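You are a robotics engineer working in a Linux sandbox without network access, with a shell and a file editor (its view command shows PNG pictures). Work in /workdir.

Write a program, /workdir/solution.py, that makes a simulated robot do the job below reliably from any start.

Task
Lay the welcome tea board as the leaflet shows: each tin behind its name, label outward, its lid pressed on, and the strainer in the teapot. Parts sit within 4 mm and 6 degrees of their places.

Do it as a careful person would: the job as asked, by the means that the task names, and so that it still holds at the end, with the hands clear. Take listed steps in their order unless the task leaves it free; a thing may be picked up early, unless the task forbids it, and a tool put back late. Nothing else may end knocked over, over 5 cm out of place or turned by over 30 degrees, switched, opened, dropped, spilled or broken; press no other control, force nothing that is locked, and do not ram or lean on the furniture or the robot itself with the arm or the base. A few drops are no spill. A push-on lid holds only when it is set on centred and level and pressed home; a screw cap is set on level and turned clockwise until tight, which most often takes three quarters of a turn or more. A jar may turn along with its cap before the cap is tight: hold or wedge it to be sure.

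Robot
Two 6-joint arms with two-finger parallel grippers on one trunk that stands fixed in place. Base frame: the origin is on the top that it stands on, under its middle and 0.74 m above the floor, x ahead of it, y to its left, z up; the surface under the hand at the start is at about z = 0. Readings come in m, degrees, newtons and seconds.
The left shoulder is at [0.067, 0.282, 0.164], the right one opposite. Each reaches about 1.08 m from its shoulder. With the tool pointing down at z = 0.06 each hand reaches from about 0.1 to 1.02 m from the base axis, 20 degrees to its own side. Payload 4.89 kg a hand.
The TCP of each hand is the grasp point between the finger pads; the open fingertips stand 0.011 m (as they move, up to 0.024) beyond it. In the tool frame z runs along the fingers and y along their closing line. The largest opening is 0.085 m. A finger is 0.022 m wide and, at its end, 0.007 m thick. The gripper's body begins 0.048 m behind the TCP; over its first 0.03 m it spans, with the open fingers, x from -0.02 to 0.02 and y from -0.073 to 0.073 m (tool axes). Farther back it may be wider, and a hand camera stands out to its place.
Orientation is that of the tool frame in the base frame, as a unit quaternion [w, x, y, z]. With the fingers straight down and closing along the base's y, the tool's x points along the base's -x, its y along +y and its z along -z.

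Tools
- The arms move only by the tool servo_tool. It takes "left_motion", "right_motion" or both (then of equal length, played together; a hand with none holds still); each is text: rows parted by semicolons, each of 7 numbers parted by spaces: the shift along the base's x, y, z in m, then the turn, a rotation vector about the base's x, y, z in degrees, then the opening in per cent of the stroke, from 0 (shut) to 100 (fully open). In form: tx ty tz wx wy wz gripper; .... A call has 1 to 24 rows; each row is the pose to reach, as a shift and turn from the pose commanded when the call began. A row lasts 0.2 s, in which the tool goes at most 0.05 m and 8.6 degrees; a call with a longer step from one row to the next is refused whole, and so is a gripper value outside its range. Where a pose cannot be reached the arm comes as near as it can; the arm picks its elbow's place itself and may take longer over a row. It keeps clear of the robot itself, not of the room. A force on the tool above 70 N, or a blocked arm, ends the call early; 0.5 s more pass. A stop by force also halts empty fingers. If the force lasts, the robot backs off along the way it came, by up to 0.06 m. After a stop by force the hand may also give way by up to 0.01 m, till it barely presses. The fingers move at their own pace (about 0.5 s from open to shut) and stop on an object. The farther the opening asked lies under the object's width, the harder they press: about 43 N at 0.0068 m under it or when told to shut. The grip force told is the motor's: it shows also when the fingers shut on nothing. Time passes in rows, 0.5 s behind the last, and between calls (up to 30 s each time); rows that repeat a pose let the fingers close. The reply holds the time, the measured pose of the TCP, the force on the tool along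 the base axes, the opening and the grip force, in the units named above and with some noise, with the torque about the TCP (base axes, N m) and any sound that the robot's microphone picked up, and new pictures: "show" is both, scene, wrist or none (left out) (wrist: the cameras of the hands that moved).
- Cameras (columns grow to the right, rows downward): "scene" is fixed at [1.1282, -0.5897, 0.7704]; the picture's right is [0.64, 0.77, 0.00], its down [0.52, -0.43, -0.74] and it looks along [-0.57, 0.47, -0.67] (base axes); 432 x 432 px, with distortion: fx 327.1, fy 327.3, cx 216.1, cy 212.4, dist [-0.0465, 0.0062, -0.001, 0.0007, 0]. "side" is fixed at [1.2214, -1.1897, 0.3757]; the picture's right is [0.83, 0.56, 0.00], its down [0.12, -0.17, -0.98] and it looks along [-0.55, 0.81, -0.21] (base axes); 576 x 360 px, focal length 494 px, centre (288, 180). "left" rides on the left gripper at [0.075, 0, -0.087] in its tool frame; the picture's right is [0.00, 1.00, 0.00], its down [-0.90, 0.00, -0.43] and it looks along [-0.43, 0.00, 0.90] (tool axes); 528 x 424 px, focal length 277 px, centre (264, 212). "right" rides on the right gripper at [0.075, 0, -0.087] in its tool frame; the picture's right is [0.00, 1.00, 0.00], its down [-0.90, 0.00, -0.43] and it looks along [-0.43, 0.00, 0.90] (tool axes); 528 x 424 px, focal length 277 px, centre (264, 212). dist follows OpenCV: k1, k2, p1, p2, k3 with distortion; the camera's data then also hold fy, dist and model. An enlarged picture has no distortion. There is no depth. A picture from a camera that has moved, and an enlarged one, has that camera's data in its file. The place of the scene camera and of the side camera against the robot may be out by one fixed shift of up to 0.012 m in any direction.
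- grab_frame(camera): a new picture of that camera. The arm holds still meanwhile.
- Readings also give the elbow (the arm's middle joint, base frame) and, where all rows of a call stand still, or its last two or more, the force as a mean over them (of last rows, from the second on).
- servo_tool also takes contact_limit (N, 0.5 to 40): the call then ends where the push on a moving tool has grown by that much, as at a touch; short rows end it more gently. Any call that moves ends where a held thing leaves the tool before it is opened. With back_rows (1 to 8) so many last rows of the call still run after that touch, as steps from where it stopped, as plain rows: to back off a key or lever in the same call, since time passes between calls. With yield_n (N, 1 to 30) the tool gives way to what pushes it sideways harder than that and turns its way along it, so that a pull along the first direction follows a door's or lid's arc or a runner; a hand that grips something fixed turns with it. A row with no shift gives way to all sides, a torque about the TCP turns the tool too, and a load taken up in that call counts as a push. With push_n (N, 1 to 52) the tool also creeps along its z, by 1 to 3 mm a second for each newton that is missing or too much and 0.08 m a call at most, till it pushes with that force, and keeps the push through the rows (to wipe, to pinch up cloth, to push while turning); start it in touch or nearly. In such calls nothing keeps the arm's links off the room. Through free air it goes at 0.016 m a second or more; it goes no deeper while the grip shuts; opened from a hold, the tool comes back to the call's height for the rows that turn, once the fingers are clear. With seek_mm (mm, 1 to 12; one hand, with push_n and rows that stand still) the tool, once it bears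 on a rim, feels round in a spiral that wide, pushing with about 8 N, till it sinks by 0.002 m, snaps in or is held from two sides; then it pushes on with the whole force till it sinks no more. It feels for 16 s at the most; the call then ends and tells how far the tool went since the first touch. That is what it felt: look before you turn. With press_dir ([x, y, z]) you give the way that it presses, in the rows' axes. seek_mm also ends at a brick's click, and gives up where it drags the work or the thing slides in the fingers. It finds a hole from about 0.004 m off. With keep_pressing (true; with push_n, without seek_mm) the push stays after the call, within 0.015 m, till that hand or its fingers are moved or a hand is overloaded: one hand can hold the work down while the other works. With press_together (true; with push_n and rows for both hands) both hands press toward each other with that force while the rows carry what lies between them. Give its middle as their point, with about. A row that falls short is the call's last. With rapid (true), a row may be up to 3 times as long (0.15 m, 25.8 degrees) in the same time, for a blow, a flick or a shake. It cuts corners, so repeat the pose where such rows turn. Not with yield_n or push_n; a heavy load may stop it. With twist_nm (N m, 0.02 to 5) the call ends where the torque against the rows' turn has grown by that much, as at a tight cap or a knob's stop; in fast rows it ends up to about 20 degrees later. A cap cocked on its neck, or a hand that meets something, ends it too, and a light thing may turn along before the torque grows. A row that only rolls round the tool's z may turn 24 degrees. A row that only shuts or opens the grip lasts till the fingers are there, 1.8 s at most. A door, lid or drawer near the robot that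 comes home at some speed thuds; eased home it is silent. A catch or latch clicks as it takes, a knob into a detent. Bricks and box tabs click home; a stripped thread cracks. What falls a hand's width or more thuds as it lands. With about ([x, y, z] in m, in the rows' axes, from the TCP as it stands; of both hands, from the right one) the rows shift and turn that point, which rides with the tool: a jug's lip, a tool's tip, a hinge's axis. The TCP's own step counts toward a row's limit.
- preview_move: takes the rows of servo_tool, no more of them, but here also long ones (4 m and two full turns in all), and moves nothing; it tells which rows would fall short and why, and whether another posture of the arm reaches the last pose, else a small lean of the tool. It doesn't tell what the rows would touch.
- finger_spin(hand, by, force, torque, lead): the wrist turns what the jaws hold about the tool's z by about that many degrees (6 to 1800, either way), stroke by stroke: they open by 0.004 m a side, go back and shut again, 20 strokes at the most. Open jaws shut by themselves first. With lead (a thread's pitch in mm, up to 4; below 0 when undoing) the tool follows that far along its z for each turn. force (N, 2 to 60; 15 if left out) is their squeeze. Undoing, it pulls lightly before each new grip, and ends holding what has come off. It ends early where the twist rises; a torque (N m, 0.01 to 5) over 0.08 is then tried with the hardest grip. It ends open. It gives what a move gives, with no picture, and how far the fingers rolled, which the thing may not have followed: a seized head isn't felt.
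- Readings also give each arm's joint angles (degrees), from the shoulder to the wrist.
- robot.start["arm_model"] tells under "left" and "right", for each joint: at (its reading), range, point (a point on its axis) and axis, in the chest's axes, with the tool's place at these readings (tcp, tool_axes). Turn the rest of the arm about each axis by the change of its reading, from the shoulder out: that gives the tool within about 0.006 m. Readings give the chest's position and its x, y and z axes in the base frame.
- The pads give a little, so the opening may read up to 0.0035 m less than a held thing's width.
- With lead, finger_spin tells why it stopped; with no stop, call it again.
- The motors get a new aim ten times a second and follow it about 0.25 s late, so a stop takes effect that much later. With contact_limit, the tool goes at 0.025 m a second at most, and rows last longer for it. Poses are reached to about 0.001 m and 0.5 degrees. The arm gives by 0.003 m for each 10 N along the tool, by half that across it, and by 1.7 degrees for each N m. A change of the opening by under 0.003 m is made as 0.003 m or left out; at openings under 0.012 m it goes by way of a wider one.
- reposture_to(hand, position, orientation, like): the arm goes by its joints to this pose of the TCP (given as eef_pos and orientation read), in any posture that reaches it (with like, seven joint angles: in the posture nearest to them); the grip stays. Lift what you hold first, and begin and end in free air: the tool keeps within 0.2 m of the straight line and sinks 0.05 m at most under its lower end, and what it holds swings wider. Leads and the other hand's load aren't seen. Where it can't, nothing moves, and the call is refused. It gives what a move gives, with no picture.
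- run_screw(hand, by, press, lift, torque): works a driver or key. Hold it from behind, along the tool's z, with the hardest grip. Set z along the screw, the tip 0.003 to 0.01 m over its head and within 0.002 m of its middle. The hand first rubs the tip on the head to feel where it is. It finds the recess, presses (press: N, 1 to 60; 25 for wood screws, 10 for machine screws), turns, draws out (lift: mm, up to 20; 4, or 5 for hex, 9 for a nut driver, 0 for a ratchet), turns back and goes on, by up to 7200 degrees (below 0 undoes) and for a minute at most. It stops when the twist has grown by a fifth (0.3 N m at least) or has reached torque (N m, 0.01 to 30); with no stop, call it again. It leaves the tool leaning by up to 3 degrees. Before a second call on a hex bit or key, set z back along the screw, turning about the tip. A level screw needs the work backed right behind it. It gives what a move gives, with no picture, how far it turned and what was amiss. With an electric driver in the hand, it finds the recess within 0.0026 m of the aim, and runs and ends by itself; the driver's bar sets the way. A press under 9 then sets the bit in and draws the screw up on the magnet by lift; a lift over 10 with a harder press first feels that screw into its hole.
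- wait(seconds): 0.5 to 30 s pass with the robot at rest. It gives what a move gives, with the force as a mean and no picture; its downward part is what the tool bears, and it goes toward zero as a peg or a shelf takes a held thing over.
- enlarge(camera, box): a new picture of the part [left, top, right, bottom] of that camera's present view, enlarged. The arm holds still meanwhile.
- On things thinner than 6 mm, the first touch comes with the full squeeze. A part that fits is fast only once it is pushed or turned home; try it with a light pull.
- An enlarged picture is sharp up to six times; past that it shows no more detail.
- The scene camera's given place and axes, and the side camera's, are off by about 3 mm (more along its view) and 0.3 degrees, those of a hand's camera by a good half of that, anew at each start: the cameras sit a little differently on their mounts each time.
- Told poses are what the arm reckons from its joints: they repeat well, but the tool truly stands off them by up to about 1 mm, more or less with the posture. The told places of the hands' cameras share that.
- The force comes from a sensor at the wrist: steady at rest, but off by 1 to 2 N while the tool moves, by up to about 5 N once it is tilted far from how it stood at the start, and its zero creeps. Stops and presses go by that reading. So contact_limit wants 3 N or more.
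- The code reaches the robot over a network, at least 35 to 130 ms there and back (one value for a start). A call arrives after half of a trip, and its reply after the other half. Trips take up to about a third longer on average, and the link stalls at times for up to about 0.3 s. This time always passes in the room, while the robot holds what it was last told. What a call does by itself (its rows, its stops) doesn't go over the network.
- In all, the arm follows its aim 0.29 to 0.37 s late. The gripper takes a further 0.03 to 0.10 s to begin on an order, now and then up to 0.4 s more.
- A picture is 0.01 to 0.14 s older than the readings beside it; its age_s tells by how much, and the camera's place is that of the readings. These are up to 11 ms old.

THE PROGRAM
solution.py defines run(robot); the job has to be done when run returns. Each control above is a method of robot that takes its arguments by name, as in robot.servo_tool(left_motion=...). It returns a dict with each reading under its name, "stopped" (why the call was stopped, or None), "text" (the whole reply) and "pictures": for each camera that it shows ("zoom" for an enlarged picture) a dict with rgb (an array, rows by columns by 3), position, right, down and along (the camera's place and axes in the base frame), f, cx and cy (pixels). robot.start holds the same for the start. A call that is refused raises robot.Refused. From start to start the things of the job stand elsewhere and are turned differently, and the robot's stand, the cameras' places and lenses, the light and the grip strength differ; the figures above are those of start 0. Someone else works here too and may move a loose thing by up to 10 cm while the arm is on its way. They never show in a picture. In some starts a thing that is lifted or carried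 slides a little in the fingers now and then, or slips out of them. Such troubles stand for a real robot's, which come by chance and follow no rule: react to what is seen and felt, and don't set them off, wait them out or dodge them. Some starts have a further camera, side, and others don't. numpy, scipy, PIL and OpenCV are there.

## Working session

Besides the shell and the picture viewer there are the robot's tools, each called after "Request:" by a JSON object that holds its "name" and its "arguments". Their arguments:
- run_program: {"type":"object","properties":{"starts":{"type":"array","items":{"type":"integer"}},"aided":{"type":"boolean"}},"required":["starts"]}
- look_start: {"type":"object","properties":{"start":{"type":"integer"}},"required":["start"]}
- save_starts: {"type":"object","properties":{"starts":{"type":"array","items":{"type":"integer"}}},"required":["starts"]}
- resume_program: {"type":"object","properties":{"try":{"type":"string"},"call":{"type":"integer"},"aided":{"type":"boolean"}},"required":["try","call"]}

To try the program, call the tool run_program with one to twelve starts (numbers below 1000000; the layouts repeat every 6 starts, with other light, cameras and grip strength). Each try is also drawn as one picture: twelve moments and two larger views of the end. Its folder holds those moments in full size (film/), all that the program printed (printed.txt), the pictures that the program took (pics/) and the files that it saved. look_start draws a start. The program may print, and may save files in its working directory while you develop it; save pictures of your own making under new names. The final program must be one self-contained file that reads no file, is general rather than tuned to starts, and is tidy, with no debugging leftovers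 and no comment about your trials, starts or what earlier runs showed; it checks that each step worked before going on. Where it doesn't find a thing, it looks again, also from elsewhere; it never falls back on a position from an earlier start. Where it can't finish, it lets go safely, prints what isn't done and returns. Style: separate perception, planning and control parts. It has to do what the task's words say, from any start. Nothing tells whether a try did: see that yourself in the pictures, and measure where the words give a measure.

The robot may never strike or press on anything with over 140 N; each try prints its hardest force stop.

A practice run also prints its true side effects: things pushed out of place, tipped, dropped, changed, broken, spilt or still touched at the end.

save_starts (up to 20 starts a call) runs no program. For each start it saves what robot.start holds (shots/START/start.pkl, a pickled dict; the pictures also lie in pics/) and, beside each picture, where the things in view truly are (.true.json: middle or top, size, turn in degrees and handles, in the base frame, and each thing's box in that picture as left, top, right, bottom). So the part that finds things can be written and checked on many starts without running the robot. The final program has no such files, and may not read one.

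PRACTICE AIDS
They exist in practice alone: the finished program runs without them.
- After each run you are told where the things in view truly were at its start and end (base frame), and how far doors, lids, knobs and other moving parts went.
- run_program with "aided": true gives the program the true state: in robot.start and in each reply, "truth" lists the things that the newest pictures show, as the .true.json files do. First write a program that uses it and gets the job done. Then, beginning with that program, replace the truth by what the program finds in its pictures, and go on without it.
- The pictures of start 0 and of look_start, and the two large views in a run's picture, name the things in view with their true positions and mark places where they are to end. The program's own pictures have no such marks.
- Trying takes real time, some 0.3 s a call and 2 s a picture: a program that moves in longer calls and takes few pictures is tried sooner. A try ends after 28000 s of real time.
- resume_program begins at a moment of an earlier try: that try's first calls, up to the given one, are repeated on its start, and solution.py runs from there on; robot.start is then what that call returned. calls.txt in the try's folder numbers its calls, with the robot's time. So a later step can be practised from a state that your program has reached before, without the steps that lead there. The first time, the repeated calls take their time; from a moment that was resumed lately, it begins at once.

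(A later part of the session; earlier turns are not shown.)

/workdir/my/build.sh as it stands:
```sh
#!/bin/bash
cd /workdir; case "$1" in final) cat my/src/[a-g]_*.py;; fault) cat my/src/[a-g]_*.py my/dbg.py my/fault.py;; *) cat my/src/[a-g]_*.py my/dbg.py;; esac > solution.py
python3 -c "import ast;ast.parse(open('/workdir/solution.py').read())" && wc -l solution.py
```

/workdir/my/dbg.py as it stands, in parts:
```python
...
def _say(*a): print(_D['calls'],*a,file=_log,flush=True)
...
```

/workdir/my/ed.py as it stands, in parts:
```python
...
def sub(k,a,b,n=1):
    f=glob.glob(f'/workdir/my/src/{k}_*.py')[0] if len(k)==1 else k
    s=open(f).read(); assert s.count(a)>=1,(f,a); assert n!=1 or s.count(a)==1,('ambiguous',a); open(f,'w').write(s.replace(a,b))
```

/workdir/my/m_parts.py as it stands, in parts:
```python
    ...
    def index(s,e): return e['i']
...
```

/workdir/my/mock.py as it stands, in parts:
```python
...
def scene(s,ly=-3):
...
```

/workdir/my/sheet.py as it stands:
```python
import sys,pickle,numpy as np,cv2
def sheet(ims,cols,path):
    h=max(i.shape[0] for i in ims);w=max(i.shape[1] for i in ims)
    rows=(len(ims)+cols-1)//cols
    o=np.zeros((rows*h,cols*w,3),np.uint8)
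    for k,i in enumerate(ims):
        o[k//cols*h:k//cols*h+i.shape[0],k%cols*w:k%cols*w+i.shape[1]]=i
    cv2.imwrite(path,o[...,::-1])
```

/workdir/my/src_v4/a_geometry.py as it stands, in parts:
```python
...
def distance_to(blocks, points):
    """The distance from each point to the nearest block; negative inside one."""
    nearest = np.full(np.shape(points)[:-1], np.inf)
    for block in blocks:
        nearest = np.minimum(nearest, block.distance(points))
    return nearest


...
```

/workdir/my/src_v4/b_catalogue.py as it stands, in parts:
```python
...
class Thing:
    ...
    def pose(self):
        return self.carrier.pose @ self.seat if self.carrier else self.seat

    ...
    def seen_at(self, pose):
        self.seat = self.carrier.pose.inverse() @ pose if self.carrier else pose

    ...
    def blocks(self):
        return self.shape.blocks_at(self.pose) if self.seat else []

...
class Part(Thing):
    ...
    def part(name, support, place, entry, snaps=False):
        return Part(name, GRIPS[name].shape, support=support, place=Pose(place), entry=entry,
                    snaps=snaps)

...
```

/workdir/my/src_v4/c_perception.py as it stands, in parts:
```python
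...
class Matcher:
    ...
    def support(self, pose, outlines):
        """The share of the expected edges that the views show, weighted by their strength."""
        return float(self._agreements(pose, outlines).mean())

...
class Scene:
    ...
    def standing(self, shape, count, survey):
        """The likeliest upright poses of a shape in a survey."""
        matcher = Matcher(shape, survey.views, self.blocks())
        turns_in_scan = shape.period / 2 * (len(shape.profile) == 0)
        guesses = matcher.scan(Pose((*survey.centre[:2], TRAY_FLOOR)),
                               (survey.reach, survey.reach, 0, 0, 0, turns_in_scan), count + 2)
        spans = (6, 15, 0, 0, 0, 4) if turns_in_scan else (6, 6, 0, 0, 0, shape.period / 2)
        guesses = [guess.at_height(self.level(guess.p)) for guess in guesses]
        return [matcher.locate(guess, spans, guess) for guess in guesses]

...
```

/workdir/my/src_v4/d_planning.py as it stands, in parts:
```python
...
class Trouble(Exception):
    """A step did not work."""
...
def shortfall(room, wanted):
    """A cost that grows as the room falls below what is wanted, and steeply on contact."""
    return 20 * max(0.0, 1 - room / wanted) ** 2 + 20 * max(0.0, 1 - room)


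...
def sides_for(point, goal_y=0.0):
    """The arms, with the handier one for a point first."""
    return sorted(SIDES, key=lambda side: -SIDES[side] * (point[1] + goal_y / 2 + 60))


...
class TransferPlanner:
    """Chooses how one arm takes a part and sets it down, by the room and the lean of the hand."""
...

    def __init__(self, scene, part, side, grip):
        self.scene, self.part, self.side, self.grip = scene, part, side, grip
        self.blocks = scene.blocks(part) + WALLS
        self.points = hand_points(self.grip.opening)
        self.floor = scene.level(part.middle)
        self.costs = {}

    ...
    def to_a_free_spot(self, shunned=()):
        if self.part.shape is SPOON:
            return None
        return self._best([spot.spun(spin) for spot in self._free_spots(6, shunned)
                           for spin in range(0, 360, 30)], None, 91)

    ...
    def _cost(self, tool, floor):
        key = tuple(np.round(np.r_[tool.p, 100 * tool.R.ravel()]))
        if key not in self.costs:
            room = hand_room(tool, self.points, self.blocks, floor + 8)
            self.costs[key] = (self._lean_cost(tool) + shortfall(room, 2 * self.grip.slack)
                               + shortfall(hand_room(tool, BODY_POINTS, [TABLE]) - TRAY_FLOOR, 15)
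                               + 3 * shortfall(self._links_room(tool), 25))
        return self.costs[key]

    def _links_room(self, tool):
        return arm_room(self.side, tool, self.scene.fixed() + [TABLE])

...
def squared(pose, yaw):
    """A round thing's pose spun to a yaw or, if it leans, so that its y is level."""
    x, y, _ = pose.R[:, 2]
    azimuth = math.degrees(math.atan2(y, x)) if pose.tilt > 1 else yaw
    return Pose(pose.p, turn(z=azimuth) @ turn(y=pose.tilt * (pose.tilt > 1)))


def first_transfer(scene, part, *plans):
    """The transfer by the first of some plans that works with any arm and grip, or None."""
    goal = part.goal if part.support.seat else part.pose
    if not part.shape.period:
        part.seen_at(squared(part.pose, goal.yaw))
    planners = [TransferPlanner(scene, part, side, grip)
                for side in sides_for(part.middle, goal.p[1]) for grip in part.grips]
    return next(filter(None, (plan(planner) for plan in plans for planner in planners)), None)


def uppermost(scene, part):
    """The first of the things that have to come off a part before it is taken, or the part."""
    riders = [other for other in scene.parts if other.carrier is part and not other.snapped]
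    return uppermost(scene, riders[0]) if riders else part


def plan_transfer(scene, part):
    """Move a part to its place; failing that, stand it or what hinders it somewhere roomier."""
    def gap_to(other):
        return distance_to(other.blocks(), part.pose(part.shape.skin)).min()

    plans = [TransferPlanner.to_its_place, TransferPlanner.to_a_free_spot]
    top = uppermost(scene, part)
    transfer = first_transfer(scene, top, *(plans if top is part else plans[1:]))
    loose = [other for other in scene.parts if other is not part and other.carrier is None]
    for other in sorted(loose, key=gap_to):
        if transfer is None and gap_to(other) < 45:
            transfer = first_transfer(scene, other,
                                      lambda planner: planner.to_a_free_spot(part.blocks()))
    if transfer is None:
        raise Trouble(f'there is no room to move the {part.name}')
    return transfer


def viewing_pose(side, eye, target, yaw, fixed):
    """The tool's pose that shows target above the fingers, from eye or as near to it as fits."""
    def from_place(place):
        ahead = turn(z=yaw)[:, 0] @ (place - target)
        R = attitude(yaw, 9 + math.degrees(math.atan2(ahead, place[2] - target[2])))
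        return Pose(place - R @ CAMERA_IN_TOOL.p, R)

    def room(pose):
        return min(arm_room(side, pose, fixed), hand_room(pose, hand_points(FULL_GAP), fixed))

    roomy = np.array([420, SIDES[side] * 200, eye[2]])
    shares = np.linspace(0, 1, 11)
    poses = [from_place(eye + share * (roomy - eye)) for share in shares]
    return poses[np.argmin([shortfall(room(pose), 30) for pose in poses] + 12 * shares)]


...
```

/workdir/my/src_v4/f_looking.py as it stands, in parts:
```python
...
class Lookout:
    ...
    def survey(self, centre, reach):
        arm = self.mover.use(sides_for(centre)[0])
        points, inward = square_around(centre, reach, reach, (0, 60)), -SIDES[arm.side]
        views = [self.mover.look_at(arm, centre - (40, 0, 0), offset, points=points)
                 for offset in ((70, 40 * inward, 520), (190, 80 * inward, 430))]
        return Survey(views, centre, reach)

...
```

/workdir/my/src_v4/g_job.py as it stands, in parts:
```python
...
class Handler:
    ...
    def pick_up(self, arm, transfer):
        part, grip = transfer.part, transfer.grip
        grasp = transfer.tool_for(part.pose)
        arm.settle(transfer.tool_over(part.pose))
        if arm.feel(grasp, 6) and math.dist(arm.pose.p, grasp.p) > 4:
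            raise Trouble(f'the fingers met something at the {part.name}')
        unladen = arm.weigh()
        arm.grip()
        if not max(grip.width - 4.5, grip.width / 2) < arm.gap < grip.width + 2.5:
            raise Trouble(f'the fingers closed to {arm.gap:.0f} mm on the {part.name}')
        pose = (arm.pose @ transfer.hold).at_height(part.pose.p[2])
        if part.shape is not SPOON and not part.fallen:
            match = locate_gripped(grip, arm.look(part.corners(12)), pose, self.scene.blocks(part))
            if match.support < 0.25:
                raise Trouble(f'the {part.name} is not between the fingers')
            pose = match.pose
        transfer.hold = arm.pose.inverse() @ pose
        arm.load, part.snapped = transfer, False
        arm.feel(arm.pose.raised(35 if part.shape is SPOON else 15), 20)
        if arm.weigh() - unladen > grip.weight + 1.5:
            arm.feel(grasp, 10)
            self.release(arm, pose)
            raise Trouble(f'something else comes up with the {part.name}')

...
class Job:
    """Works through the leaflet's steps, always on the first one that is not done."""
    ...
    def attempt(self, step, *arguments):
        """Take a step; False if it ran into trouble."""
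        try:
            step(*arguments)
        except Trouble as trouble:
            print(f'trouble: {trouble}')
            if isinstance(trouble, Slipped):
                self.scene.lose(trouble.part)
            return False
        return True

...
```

```bash
cd /workdir/my; cat src/f_looking.py dbg.py; cat log.sh ev.sh ed.py mock.py
```

```text
# ======================================================================================
# Looking around: taking the cameras to where they show what is not known yet
# ======================================================================================

class Lookout:
    """Finds things, and looks again from elsewhere when a view does not show them."""
    TRAY_DISTANCE, AREA_REACH = 370, 220

    def __init__(self, mover, scene):
        self.mover, self.scene = mover, scene

    def find_leaflet(self, arm):
        R, mirror = attitude(0, 40), np.array([1, SIDES[arm.side], 1])
        for eye in ((400, 80, 520), (470, 130, 520), (440, 30, 460)):
            arm.move(Pose(eye * mirror - R @ CAMERA_IN_TOOL.p, R))
            if self.scene.find_fixture(self.scene.leaflet, [arm.look()], Pose((280, 0, 0)),
                                       (90, 200, 0, 0, 0, 20), 0.5):
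                return
        raise Trouble('the leaflet is not to be seen')

    def find_board(self, arm):
        for x, y, height in ((460, -60, 480), (520, -140, 420), (520, 60, 420)):
            centre = np.array([x, y, BOARD_TOP])
            view = self.mover.look_at(arm, centre, (0, 0, height),
                                      points=square_around(centre, 200, 290))
            if self.scene.find_fixture(self.scene.board, [view], Pose((470, -50, 0)),
                                       (130, 200, 0, 0, 0, 30), 0.4):
                return view
        raise Trouble('the board is not to be seen')

    def follow_board(self, arm):
        """The view from where the hand is, if it confirms the board; else find the board anew."""
        view = arm.look()
        if self.scene.confirm_board([view]):
            return view
        self.find_board(arm)
        return None

    def calibrate(self, arm):
        """Learn how the hand's camera sits on its mount, from three views of the board."""
        board = self.scene.board
        for _ in range(3):
            views = [self.find_board(arm)]
            centre = board.pose((0, 0, BOARD_TOP))
            views += [self.mover.look_at(arm, centre, (0, 0, 290), yaw) for yaw in (90, -90)]
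            match, correction = Matcher(BOARD, views).calibrate(board.pose)
            if all(Matcher(BOARD, [view]).locate(match.pose, [0] * 6).support > 0.35
                   for view in views):
                board.put(match.pose)
                arm.mount = arm.mount @ correction
                return views
        raise Trouble(f'the {arm.side} camera does not agree with itself')

    def area(self, side):
        """The middle of the table beside the board; side is 1, -1, or 0 for the board's own."""
        return np.array([490, self.scene.board.pose.p[1] + side * self.TRAY_DISTANCE, 0])

    def survey(self, centre, reach):
        arm = self.mover.use(sides_for(centre)[0])
        points, inward = square_around(centre, reach, reach, (0, 60)), -SIDES[arm.side]
        views = [self.mover.look_at(arm, centre - (40, 0, 0), offset, points=points)
                 for offset in ((70, 40 * inward, 520), (190, 80 * inward, 430))]
        return Survey(views, centre, reach)

    def take_stock(self):
        """Find the board, read its names, and find the trays and the parts on them."""
        scene, surveys = self.scene, []
        for side, sign in SIDES.items():
            board_views = self.calibrate(self.mover.use(side))
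            survey = self.survey(self.area(sign), self.AREA_REACH)
            scene.find_fixture(scene.trays[side], survey.views, Pose(survey.centre),
                               (100, 100, 0, 0, 0, 30), 0.3)
            surveys.append(survey)
        scene.parts = leaflet_steps(scene.board, plate_paints(board_views, scene.board.pose))
        scene.find_standing(surveys)

    def search(self, thing):
        """Look for a thing around where it was last, then all over the table; True if found."""
        last_seen = thing.last_seen
        for sighting in self._sightings(thing):
            thing.put(*sighting)
            if self.examine(thing):
                return True
            thing.last_seen = last_seen
        return False

    def _sightings(self, thing):
        areas = [(self.area(side), self.AREA_REACH) for side in (1, -1, 0)]
        if thing.last_seen is not None:
            areas.sort(key=lambda area: math.dist(area[0], thing.last_seen))
            areas.insert(0, (thing.last_seen * (1, 1, 0), 150))
        if thing.shape is SPOON:
            yield from self.scene.free_slots(thing)
        for centre, reach in areas:
            survey = self.survey(centre, reach)
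            self.recheck(survey.views)
            yield from self.scene.sightings(thing, survey)

    def recheck(self, views):
        for thing in self.scene.doubtful(views):
            self.examine(thing)

    def examine(self, part):
        """Measure a part from three sides and close by; it is lost if that does not show it."""
        scene, arm = self.scene, self.mover.use(sides_for(part.middle)[0])
        views = [self.mover.look_at(arm, part.middle, offset, points=part.corners(20))
                 for offset in ((-20, 120, 270), (-20, -120, 270), (130, 0, 260))]
        if scene.level(part.middle) > TRAY_FLOOR:
            self.follow_board(arm)
        if scene.measure(part, views):
            scene.read_labels(views)
        else:
            scene.lose(part)
        return part.seat is not None

    def read_label(self, tin):
        """Look at one face of a tin after the other until one shows the label."""
        arm = self.mover.use(sides_for(tin.middle)[0])
        for yaw in range(0, 360, 90):
            if not tin.label_seen:
                offset = turn(z=tin.pose.yaw + yaw) @ (170, 0, 300)
                view = self.mover.look_at(arm, tin.pose.p, offset, points=tin.corners(30))
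                self.scene.read_labels([view])

    def review(self):
        """Look over the whole board, so that what has left its place is noticed."""
        arm, board = self.mover.active, self.scene.board
        views = [self.find_board(arm)]
        views.append(self.mover.look_at(arm, board.middle, (180, 0, 330), points=board.corners(30)))
        self.recheck(views)

# ---------------------------------------------------------------- development only
import pickle as _pk, time as _tm, traceback as _tb
_D={'calls':0,'views':[],'fits':[],'truth':[]};_log=open('dbg.txt','w');_CAP=750
def _say(*a): print(_D['calls'],*a,file=_log,flush=True)
def _f(p): return f"({p.p[0]:.1f},{p.p[1]:.1f},{p.p[2]:.1f}|{p.yaw:.1f},t{p.tilt:.1f})"
def _pp(p): return None if p is None else (p.p,p.R)
def _name(sh):
    for k,v in list(globals().items())+[('TIN_'+k,v) for k,v in TINS.items()]:
        if v is sh and k.split('_')[0].isupper(): return k
_call=Link.call
def _c(self,control,**a):
    _D['calls']+=1
    if _D['calls']>_CAP: raise SystemExit('dev cap')
    try: r=_call(self,control,**a)
    except Exception as e: _say('REFUSED',e);raise
    if r.get('truth'): _D['truth'].append((_D['calls'],r['truth']))
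    odd=[l for l in r.get('text','').split('\n') if any(w in l for w in('leant','sound','heard','click','thud','short','blocked'))]
    if odd or (r.get('stopped') and 'changed by as mu' not in r['stopped']): _say('  *',(r.get('stopped') or '')[:150],'|',' / '.join(odd)[:230])
    if control=='servo_tool' and len(a)>1:
        h='left' if 'left_motion' in a else 'right'
        _say('   feel',{k:v for k,v in a.items() if 'motion' not in k},'STOP' if r.get('stopped') else '','z %.1f'%(r[h+'_eef_pos'][2]*1e3),'F',np.round(r[h+'_ft_force'],1),'gap %.1f'%(r[h+'_finger_gap']*1e3))
    if control=='wait': _say('   wait',r['left_mean force'],r['right_mean force'])
    return r
Link.call=_c
_vi=View.__init__
def _v(self,picture,tool,gap,mount):
    _vi(self,picture,tool,gap,mount);self.id=_D['calls'];_D['views'].append(dict(id=self.id,tool=_pp(tool),gap=gap,mount=_pp(mount)))
View.__init__=_v
_loc=Matcher.locate
def _l(self,guess,spans,frame=None):
    m=_loc(self,guess,spans,frame);n=_name(self.shape);fr=frame or Pose(guess(self.shape.middle))
    _D['fits'].append(dict(shape=n,call=_D['calls'],views=[v.id for v in self.views],guess=_pp(guess),spans=spans,frame=_pp(frame),blocks=[(_pp(b.pose),b.half,b.corner) for b in self.blocks],pose=_pp(m.pose),support=m.support,paint=m.paint))
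    d=np.r_[fr.local(m.pose(guess.local(fr.p))),turn_vector(fr.R.T@m.pose.R@guess.R.T@fr.R)]
    if m.support>.4 or not _D.get('quiet'): _say('  fit',n,_f(m.pose),'d',' '.join(f'{x:.1f}' for x in d),f's{m.support:.2f} p{m.paint:.2f}')
    return m
Matcher.locate=_l
def _trace(cls,name):
    f=getattr(cls,name)
    def g(self,*a,**k):
        _say(name,*[x.name if isinstance(x,Thing) else x.side if isinstance(x,Arm) else x.part.name if isinstance(x,Transfer) else '' for x in a])
        return f(self,*a,**k)
    setattr(cls,name,g)
for _k,_ns in {Job:('slide_leaflet','advance','recover'),Handler:('pick_up','take_aim','put_down','inspect','press_home'),Lookout:('survey','search','examine','read_label','review','find_board'),Scene:('lose','tumbled')}.items():
    for _n in _ns: _trace(_k,_n)
def _hush(name):
    f=getattr(Scene,name)
    def g(self,*a):
        _D['quiet']=1
        try: return f(self,*a)
        finally: _D['quiet']=0
    setattr(Scene,name,g)
for _n in ('standing','tumbled','find_fixture'): _hush(_n)
_pt=plan_transfer
def plan_transfer(scene,part):
    t0=_tm.process_time();t=_pt(scene,part);a,b=t.tool_for(t.origin),t.tool_for(t.target)
    _say(f'plan {part.name} {t.side} {"place" if t.carrier else "FREE"} {_f(t.origin)}>{_f(t.target)} yaw {a.yaw:.0f}>{b.yaw:.0f} lean {lean_of(a):.0f}>{lean_of(b):.0f} {_tm.process_time()-t0:.1f}s');return t
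_rel=Handler.release
def _r(arm,pose,carrier=None):
    _say('release',arm.load.part.name,'short %.1f'%(arm.pose.p[2]-arm.load.tool_for(pose).p[2]));_rel(arm,pose,carrier)
Handler.release=staticmethod(_r)
_ti=Trouble.__init__
def _t(self,*a): _ti(self,*a);_say('RAISE',*a)
Trouble.__init__=_t
_run=run
def run(robot):
    t=_tm.process_time()
    try: _run(robot)
    except BaseException: _say(_tb.format_exc());raise
    finally: _say('END cpu %.0f'%(_tm.process_time()-t));_pk.dump(_D,open('dbg.pkl','wb'))
_mv=Arm.move
def _m(self,*w):
    sc=_D.get('scene')
    if sc and sc.leaflet.seat:
        way=poses_along([self.pose,*w],50,15);rooms=[arm_room(self.side,p,sc.fixed()+[TABLE]) for p in way];i=int(np.argmin(rooms))
        if rooms[i]<8: _say('TIGHT',self.side,_f(way[i]),'%.0f'%rooms[i])
    return _mv(self,*w)
Arm.move=_m
_si=Scene.__init__
def _s(self): _si(self);_D['scene']=self
Scene.__init__=_s
_dump=_pk.dump
def _d(D,f): D.pop('scene',0);_dump(D,f)
class _pk: dump=staticmethod(_d)
#!/bin/bash
# summary of notable events
for d in "$@"; do for f in /workdir/runs/$d*/dbg.txt; do echo "== $(basename $(dirname $f)) snaps $(grep -c 'heard: snap' $f) aims $(grep -c take_aim $f)"; grep -E "RAISE|TIGHT|  \* |Error|END|search|examine|read_label|lose|FREE|FAULT|short (-[3-9]|[2-9]|[1-9][0-9])" $f | grep -v "heard: snap$" | cut -c1-170; done; done
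#!/bin/bash
# ev.sh RUN [from] [to]: story of faults; repeated lines are folded
f=$(ls -d /workdir/runs/$1*|tail -1)/dbg.txt
awk -v a=${2:-0} -v b=${3:-99999} '$1>=a && $1<=b' $f | grep -E "FAULT|RAISE|  \* |FREE|plan .*t[1-9][0-9]|plan .*lean [0-9]+>[3-9][0-9]|lose|Error|END" | grep -v "heard: snap$\|slipped" | awk '{k=$0; sub(/^[0-9]+ /,"",k); gsub(/[-0-9.]+/,"",k); if (n[k]++<2 || $2=="FAULT") print}' | cut -c1-150
import glob
def sub(k,a,b,n=1):
    f=glob.glob(f'/workdir/my/src/{k}_*.py')[0] if len(k)==1 else k
    s=open(f).read(); assert s.count(a)>=1,(f,a); assert n!=1 or s.count(a)==1,('ambiguous',a); open(f,'w').write(s.replace(a,b))
"""plan check on the true layouts"""
from lib import *
import kin
LF=[(294,-79,4.4),(279,-121,0.4),(295,-112,3.7),(285,31,8.4),(278,31,-2.2),(294,-92,4.5)]
NAMES={'small water bottle':'bottle','sencha tea tin':'sencha tin','breakfast tea tin':'breakfast tin','jasmine tea tin':'jasmine tin','tea cup':'cup','tea strainer':'strainer','sugar jar lid':'jar lid','sugar spoon':'spoon'}
def scene(s,ly=-3):
    S=Scene();T=kin.things(s);x,y,a=LF[s];S.leaflet.put(Pose.upright(x,y,0,a)@Pose((0,ly-y,0)))
    def P(t): return Pose.upright(t['centre'][0]*1e3,t['centre'][1]*1e3,t['foot_top_z'][0]*1e3,t['yaw']-90)
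    by=collections.defaultdict(list)
    for t in T: by[NAMES.get(t['name'],t['name'])].append(P(t))
    S.board.put(by['bamboo tea board'][0]);S.parts=leaflet_steps(S.board,('green','red','blue'))
    l=by['tin lid'][0];l=Pose.upright(*l.p,by['sencha tin'][0].yaw);by['tin lid']=[l@Pose((0,74*i,0)) for i in range(3)]
    S.trays['left'].put((l@Pose((-117,74,0))).at_height(0));S.trays['right'].put((by['teapot'][0]@Pose((-21,-1,0))).at_height(0))
    S.holder.put(Pose.upright(*((by['spoon'][0].p+by['spoon'][1].p)/2-(0,0,2)),by['spoon'][0].yaw))
    for p in S.parts: p.put(by[p.name].pop(0),S.holder if p.name=='spoon' else None);p.label_seen=True
    return S
def describe(S,p,t):
    g,e=t.tool_for(t.origin),t.tool_for(t.target);B=S.blocks(p)+WALLS;pts=hand_points(t.grip.opening)
    h=passing_height(g,e,np.vstack([pts,t.hold(p.shape.skin)]),S.blocks(p),max(22,t.grip.overlap))
    path=[g,g.at_height(max(h,190))]+poses_along([g.at_height(h),e.at_height(h)],30,10)+[e.at_height(max(h,190)),e]
    ar=[arm_room(t.side,q,S.fixed()) for q in path];hr=hand_room(g,pts,B,S.level(p.middle)+8),hand_room(e,pts,B,8)
    return min(ar),hr,f'{p.name:14}{t.side:6}{"" if t.carrier else "FREE"} yaw {g.yaw:5.0f}>{e.yaw:5.0f} lean {lean_of(g):3.0f}>{lean_of(e):3.0f} hand {hr[0]:3.0f} {hr[1]:3.0f} arm {ar[0]:3.0f} {ar[-1]:3.0f} min {min(ar):3.0f} h {h:.0f}'
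if __name__=='__main__':
  for s in range(6):
    S=scene(s);print('--',s);T=time.time()
    for p in S.parts:
        take_nearest(p,S.parts);t0=time.time();t=plan_transfer(S,p);dt=time.time()-t0;a,hr,txt=describe(S,p,t)
        if a<15 or min(hr)<4 or 'lean   0>  0' not in txt or dt>2 or not t.carrier or s==0: print(txt,f'{dt:.1f}s')
        p.put(t.target,t.carrier)
    print('total',round(time.time()-T,1))
```

```bash
cd /workdir/my; cat lib.py | head -70; timeout 550 python3 mock.py 2>&1 | cut -c1-130
```

```text
import glob,json,pickle,sys,time
sys.path.insert(0,'/workdir/my')
from sheet import sheet
for f in sorted(glob.glob('/workdir/my/src/[a-g]_*.py')): exec(compile(open(f).read(),f,'exec'))
np.set_printoptions(precision=2,suppress=True,linewidth=170)
def old_view(e,mount=None):
    return View(e['pic'],Pose(e['pose'][0]*1e3,e['pose'][1]),e['gap']*1e3,mount or Pose())
def paint_view(v,items=(),k=1,gamma=.6):
    im=(255*(np.clip(v.tone,0,255)/255)**gamma).astype('u1');im[(v.unmasked==0)&(cv2.dilate(v.unmasked,np.ones((3,3)))>0)]=(255,0,255)
    im=cv2.resize(im,None,fx=k,fy=k,interpolation=cv2.INTER_CUBIC)
    for it in items:
        sh,pose=it[:2];P,_=Matcher(sh,[v],it[2] if len(it)>2 else ()).outlines(pose)[0]
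        for u,w in v.project(pose(P)): cv2.circle(im,(int(((u+.5)*k-.5)*16),int(((w+.5)*k-.5)*16)),12,(0,255,255),-1,cv2.LINE_AA,4)
    return im
def fmt(p): return f"({p.p[0]:.1f},{p.p[1]:.1f},{p.p[2]:.1f}|{p.yaw:.1f},t{p.tilt:.1f})"
import os
def P_(t): return None if t is None else Pose(*t)
def shape_named(n): return TINS[n[4:]] if n[4:] in TINS else globals()[n]
class Run:
    def __init__(s,d):
        s.d=d if os.path.isdir(d) else sorted(glob.glob(f'/workdir/runs/{d}*'))[-1];s.D=pickle.load(open(s.d+'/dbg.pkl','rb'));s.V={v['id']:v for v in s.D['views']};s.ids=list(s.V)
    def pic(s,i):
        f=sorted([f for f in glob.glob(f'{s.d}/pics/*.png') if '/000_' not in f],key=lambda f:int(os.path.basename(f).split('_')[0]))[s.ids.index(i)];p=json.load(open(f[:-3]+'json'));p['rgb']=cv2.imread(f)[...,::-1].copy();return p
    def view(s,i,mount=None):
        v=s.V[i];w=View(s.pic(i),P_(v['tool']),v['gap'],mount or P_(v['mount']));w.id=i;return w
    def matcher(s,f): return Matcher(shape_named(f['shape']),[s.view(i) for i in f['views']],[Block(P_(b[0]),b[1],b[2]) for b in f['blocks']])
    def show(s,ids,cols=4,out='/workdir/my/z.png',k=1,fits=True):
        ims=[]
        for i in ids:
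            im=paint_view(s.view(i),[(shape_named(f['shape']),P_(f['pose']),[Block(P_(b[0]),b[1],b[2]) for b in f['blocks']]) for f in s.D['fits'] if i in f['views'] and fits],k)
            cv2.putText(im,f'{os.path.basename(s.d)} {i}',(4,16),0,.5,(255,255,0),1);ims.append(im)
        if out: sheet(ims,cols,out)
        return ims
-- 0
bottle        right  yaw    -5>   -5 lean   0>  0 hand  73 100 arm  49 106 min  49 h 185 0.1s
bottle        right  yaw    55>   55 lean   6>  6 hand  83  35 arm  22  93 min  22 h 221 0.2s
sencha tin    left   yaw   -91>  -95 lean  12> 12 hand  14  14 arm  31  78 min  31 h 166 0.1s
breakfast tin left   yaw    89>   85 lean   0>  0 hand  11  20 arm  71  81 min  65 h 112 0.0s
jasmine tin   left   yaw    89>   85 lean   0>  0 hand  11  20 arm  47  78 min  47 h 148 0.0s
tin lid       left   yaw    40>   40 lean   0>  0 hand   4   6 arm  32  87 min  32 h 128 0.5s
tin lid       left   yaw    -5>   -5 lean   0>  0 hand  16   6 arm  36  90 min  36 h 128 0.1s
tin lid       left   yaw    40>   40 lean  18> 18 hand   6   5 arm  29  89 min  29 h 129 2.5s
teapot        right  yaw    84>   85 lean   0>  0 hand  28  52 arm  24  52 min  24 h 138 0.0s
strainer      right  yaw    40>   40 lean   0>  0 hand  44   8 arm  25  53 min  25 h 171 0.5s
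cup           left   yaw    40>   40 lean   0>  0 hand  19  15 arm  55  28 min  28 h 131 0.2s
cup           left   yaw    40>   40 lean   0>  0 hand  20  10 arm  44  34 min  34 h 131 0.1s
sugar jar     left   yaw    70>   55 lean  12> 12 hand  25  12 arm  24  39 min  24 h 92 2.1s
jar lid       left   yaw   -35>  -35 lean   6>  6 hand  45   9 arm  29  35 min  29 h 118 0.6s
teapot lid    right  yaw    40>   40 lean   0>  0 hand  16  10 arm  28  57 min  23 h 181 0.4s
spoon         right  yaw    84>   85 lean   0>  0 hand  33  32 arm  21  69 min  21 h 239 0.0s
spoon         right  yaw    84>   85 lean   0>  0 hand  33  32 arm  21  74 min  21 h 260 0.0s
total 8.2
-- 1
bottle        right  yaw    61>   61 lean   6>  6 hand  84  35 arm  19  87 min  16 h 221 0.8s
sencha tin    left   yaw   -97>  -89 lean  12> 12 hand  12  14 arm  31  83 min  31 h 166 0.1s
tin lid       left   yaw    31>   31 lean   0>  0 hand   4   6 arm  23  85 min  23 h 128 0.5s
tin lid       left   yaw    31>   31 lean  12> 12 hand   5   5 arm  27  70 min  27 h 129 2.1s
teapot        right  yaw    82>   91 lean   6>  6 hand  28  51 arm  23  58 min  23 h 139 0.0s
strainer      right  yaw    61>   61 lean   6>  6 hand  42   8 arm  20  55 min  20 h 172 1.1s
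sugar jar     left   yaw   -59>  -59 lean  12> 12 hand  23  12 arm  27  47 min  27 h 92 1.2s
total 8.0
-- 2
bottle        right  yaw   -11>  -11 lean  12> 12 hand  73  24 arm  23  75 min  22 h 221 2.4s
sencha tin    left   yaw   -95>  -86 lean   6>  6 hand  13  20 arm  20  85 min  20 h 166 0.1s
tin lid       left   yaw    34>   34 lean  12> 12 hand   5   5 arm  33  89 min  33 h 129 2.0s
sugar jar     left   yaw   -56>  -56 lean  12> 12 hand  23  12 arm  30  42 min  30 h 92 3.5s
total 10.9
-- 3
bottle        right  yaw   -72>  -57 lean  12> 12 hand  76  32 arm  25 111 min  25 h 221 1.4s
tin lid       left   yaw     3>  -27 lean   0>  0 hand   4   6 arm  38  86 min  38 h 128 0.4s
tin lid       left   yaw   -42>  -42 lean   6>  6 hand   3   6 arm  22  91 min  22 h 129 1.6s
sugar jar     left   yaw   -57>  -57 lean   6>  6 hand  23  12 arm  27  42 min  27 h 91 0.9s
total 6.7
-- 4
bottle        right  yaw   -21>  -21 lean   6>  6 hand  74  24 arm  21  79 min  16 h 221 1.7s
sencha tin    left   yaw   -80>  -96 lean   6>  6 hand  13  20 arm  31  81 min  31 h 166 0.1s
tin lid       left   yaw     9>   24 lean   0>  0 hand   4   6 arm  17  87 min  17 h 128 0.8s
tin lid       left   yaw    54>   54 lean  18> 18 hand   5   5 arm  22  89 min  22 h 129 1.1s
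strainer      right  yaw    54>   54 lean   6>  6 hand  43   8 arm  21  37 min  21 h 172 0.7s
sugar jar     left   yaw    54>   54 lean  12> 12 hand  21  12 arm  29  34 min  29 h 92 0.8s
jar lid       left   yaw   -36>  -36 lean   6>  6 hand  46   9 arm  25  29 min  25 h 118 0.5s
total 7.2
-- 5
bottle        right  yaw    32>   32 lean   6>  6 hand  77  25 arm  22  84 min  22 h 221 3.3s
sencha tin    left   yaw   -90>  -88 lean   6>  6 hand  13  20 arm  28  80 min  28 h 166 0.1s
tin lid       left   yaw     2>  -28 lean   0>  0 hand   4   6 arm  30  87 min  30 h 128 0.4s
tin lid       left   yaw    32>   32 lean  12> 12 hand   4   5 arm  26  89 min  26 h 129 3.9s
sugar jar     left   yaw    77>   62 lean   6>  6 hand  25  15 arm  22  43 min  22 h 91 2.5s
total 12.0
```

```bash
cd /workdir/my; cat > p5.py <<'EOF'
from ed import sub
sub('g','grip.weight + 1.5','grip.weight + 2.3')
sub('c',"""                               (survey.reach, survey.reach, 0, 0, 0, turns_in_scan), count + 2)""",
"""                               (survey.reach, survey.reach, 0, 0, 0, turns_in_scan),
                               count + (8 if turns_in_scan else 2))""")
sub('d',"""    def __init__(self, scene, part, side, grip):
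        self.scene, self.part, self.side, self.grip = scene, part, side, grip
""","""    def __init__(self, scene, part, side, grip, least_room):
        self.scene, self.part, self.side, self.grip = scene, part, side, grip
        self.least_room = least_room
""")
sub('d',"""                               + 3 * shortfall(self._links_room(tool), 25))
""","""                               + 3 * shortfall(self._links_room(tool), 25)
                               + self.WORST_COST * (room < self.least_room))
""")
s=open('src/d_planning.py').read()
a=s.index('def first_transfer');b=s.index('def uppermost')
s=s[:a]+'''def first_transfer(scene, part, plan, least_room):
    """The transfer that a plan gives with the first arm and grip that can do it, or None."""
    goal = part.goal if part.support.seat else part.pose
    if not part.shape.period:
        part.seen_at(squared(part.pose, goal.yaw))
    planners = (TransferPlanner(scene, part, side, grip, least_room)
                for side in sides_for(part.middle, goal.p[1]) for grip in part.grips)
    return next(filter(None, map(plan, planners)), None)


'''+s[b:]
a=s.index('def plan_transfer');b=s.index('def viewing_pose')
s=s[:a]+'''def plan_transfer(scene, part):
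    """Move a part to its place; failing that, stand it or what hinders it somewhere roomier.

    The fingers may brush a neighbour only where none of this can be done without.
    """
    def gap_to(other):
        return distance_to(other.blocks(), part.pose(part.shape.skin)).min()

    def out_of_the_way(planner):
        return planner.to_a_free_spot(part.blocks())

    top = uppermost(scene, part)
    choices = [(part, TransferPlanner.to_its_place)] if top is part else []
    choices.append((top, TransferPlanner.to_a_free_spot))
    loose = [other for other in scene.parts if other is not part and other.carrier is None]
    choices += [(other, out_of_the_way) for other in sorted(loose, key=gap_to) if gap_to(other) < 45]
    for least_room, (moved, plan) in itertools.product((1, -3), choices):
        if transfer := first_transfer(scene, moved, plan, least_room):
            return transfer
    raise Trouble(f'there is no room to move the {part.name}')


'''+s[b:]
open('src/d_planning.py','w').write(s)
sub('d',"    choices += [(other, out_of_the_way) for other in sorted(loose, key=gap_to) if gap_to(other) < 45]\n",
"    choices += [(other, out_of_the_way)\n                for other in sorted(loose, key=gap_to) if gap_to(other) < 45]\n")
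sub('g','''        """Take a step; False if it ran into trouble."""
        try:
            step(*arguments)
        except Trouble as trouble:
''','''        """Take a step; False if it failed. No failure may keep the hands from letting go."""
        try:
            step(*arguments)
        except Exception as trouble:
''')
sub('dbg.py',"_run=run\n","""_att=Job.attempt
def _a(self,step,*x):
    def w(*y):
        try: step(*y)
        except Trouble: raise
        except Exception: _say('Error BUG',_tb.format_exc());raise
    return _att(self,w,*x)
Job.attempt=_a
_run=run
""")
EOF
python3 p5.py && ./build.sh && timeout 500 python3 mock.py 2>&1 | grep -E "FREE|total|Error|--"; awk 'length>100' src/*.py; grep -E "plan|RAISE" /workdir/runs/023_start44/dbg.txt | sed -n 1,14p | cut -c1-140
```

```text
2273 solution.py
-- 0
total 9.1
-- 1
total 7.5
-- 2
total 8.4
-- 3
total 5.5
-- 4
total 7.7
-- 5
total 15.1
34 plan bottle right place (395.0,-373.0,6.0|4.2,t0.0)>(390.2,-151.3,10.0|4.2,t0.0) yaw 4>4 lean 0>0 0.1s
53 plan bottle right place (403.0,-528.7,6.0|4.2,t0.0)>(396.1,-231.1,10.0|4.2,t0.0) yaw -11>-11 lean 12>12 2.8s
75 plan sencha tin left place (407.7,378.6,6.0|-4.8,t0.0)>(383.1,-56.5,10.0|4.2,t0.0) yaw -95>-86 lean 6>6 0.1s
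79 RAISE the sencha tin is not where it was
93 plan sencha tin left place (429.2,356.7,6.7|-5.0,t0.0)>(384.1,-57.2,10.0|4.4,t0.0) yaw -95>-86 lean 18>18 0.1s
99 RAISE the fingers met something at the sencha tin
109 plan sencha tin left place (429.3,356.6,6.1|-4.9,t0.0)>(384.2,-57.1,10.0|4.4,t0.0) yaw -95>-86 lean 18>18 0.1s
130 plan breakfast tin left place (395.6,223.2,6.0|-4.1,t0.0)>(379.3,13.2,10.0|4.4,t0.0) yaw -94>-86 lean 0>0 0.1s
160 plan jasmine tin left place (401.8,301.0,6.0|-4.2,t0.0)>(374.0,82.8,10.0|4.4,t0.0) yaw -94>-86 lean 0>0 0.1s
181 plan tin lid left place (625.4,208.6,6.0|5.6,t0.0)>(384.9,-56.6,70.2|5.6,t0.0) yaw 36>36 lean 0>0 0.5s
208 plan tin lid left place (631.4,282.3,6.0|4.4,t0.0)>(378.8,12.6,69.9|4.4,t0.0) yaw 4>4 lean 0>0 0.1s
235 plan tin lid left place (637.5,355.9,6.0|4.6,t0.0)>(373.3,82.1,69.9|4.6,t0.0) yaw -40>-40 lean 6>6 1.8s
261 plan teapot right place (535.9,-444.0,6.0|3.6,t0.0)>(534.5,-175.4,10.0|4.5,t0.0) yaw -86>-86 lean 0>0 0.0s
284 plan strainer right place (431.0,-449.3,6.0|3.7,t0.0)>(532.0,-175.8,50.1|3.7,t0.0) yaw -41>-41 lean 0>0 0.6s
```

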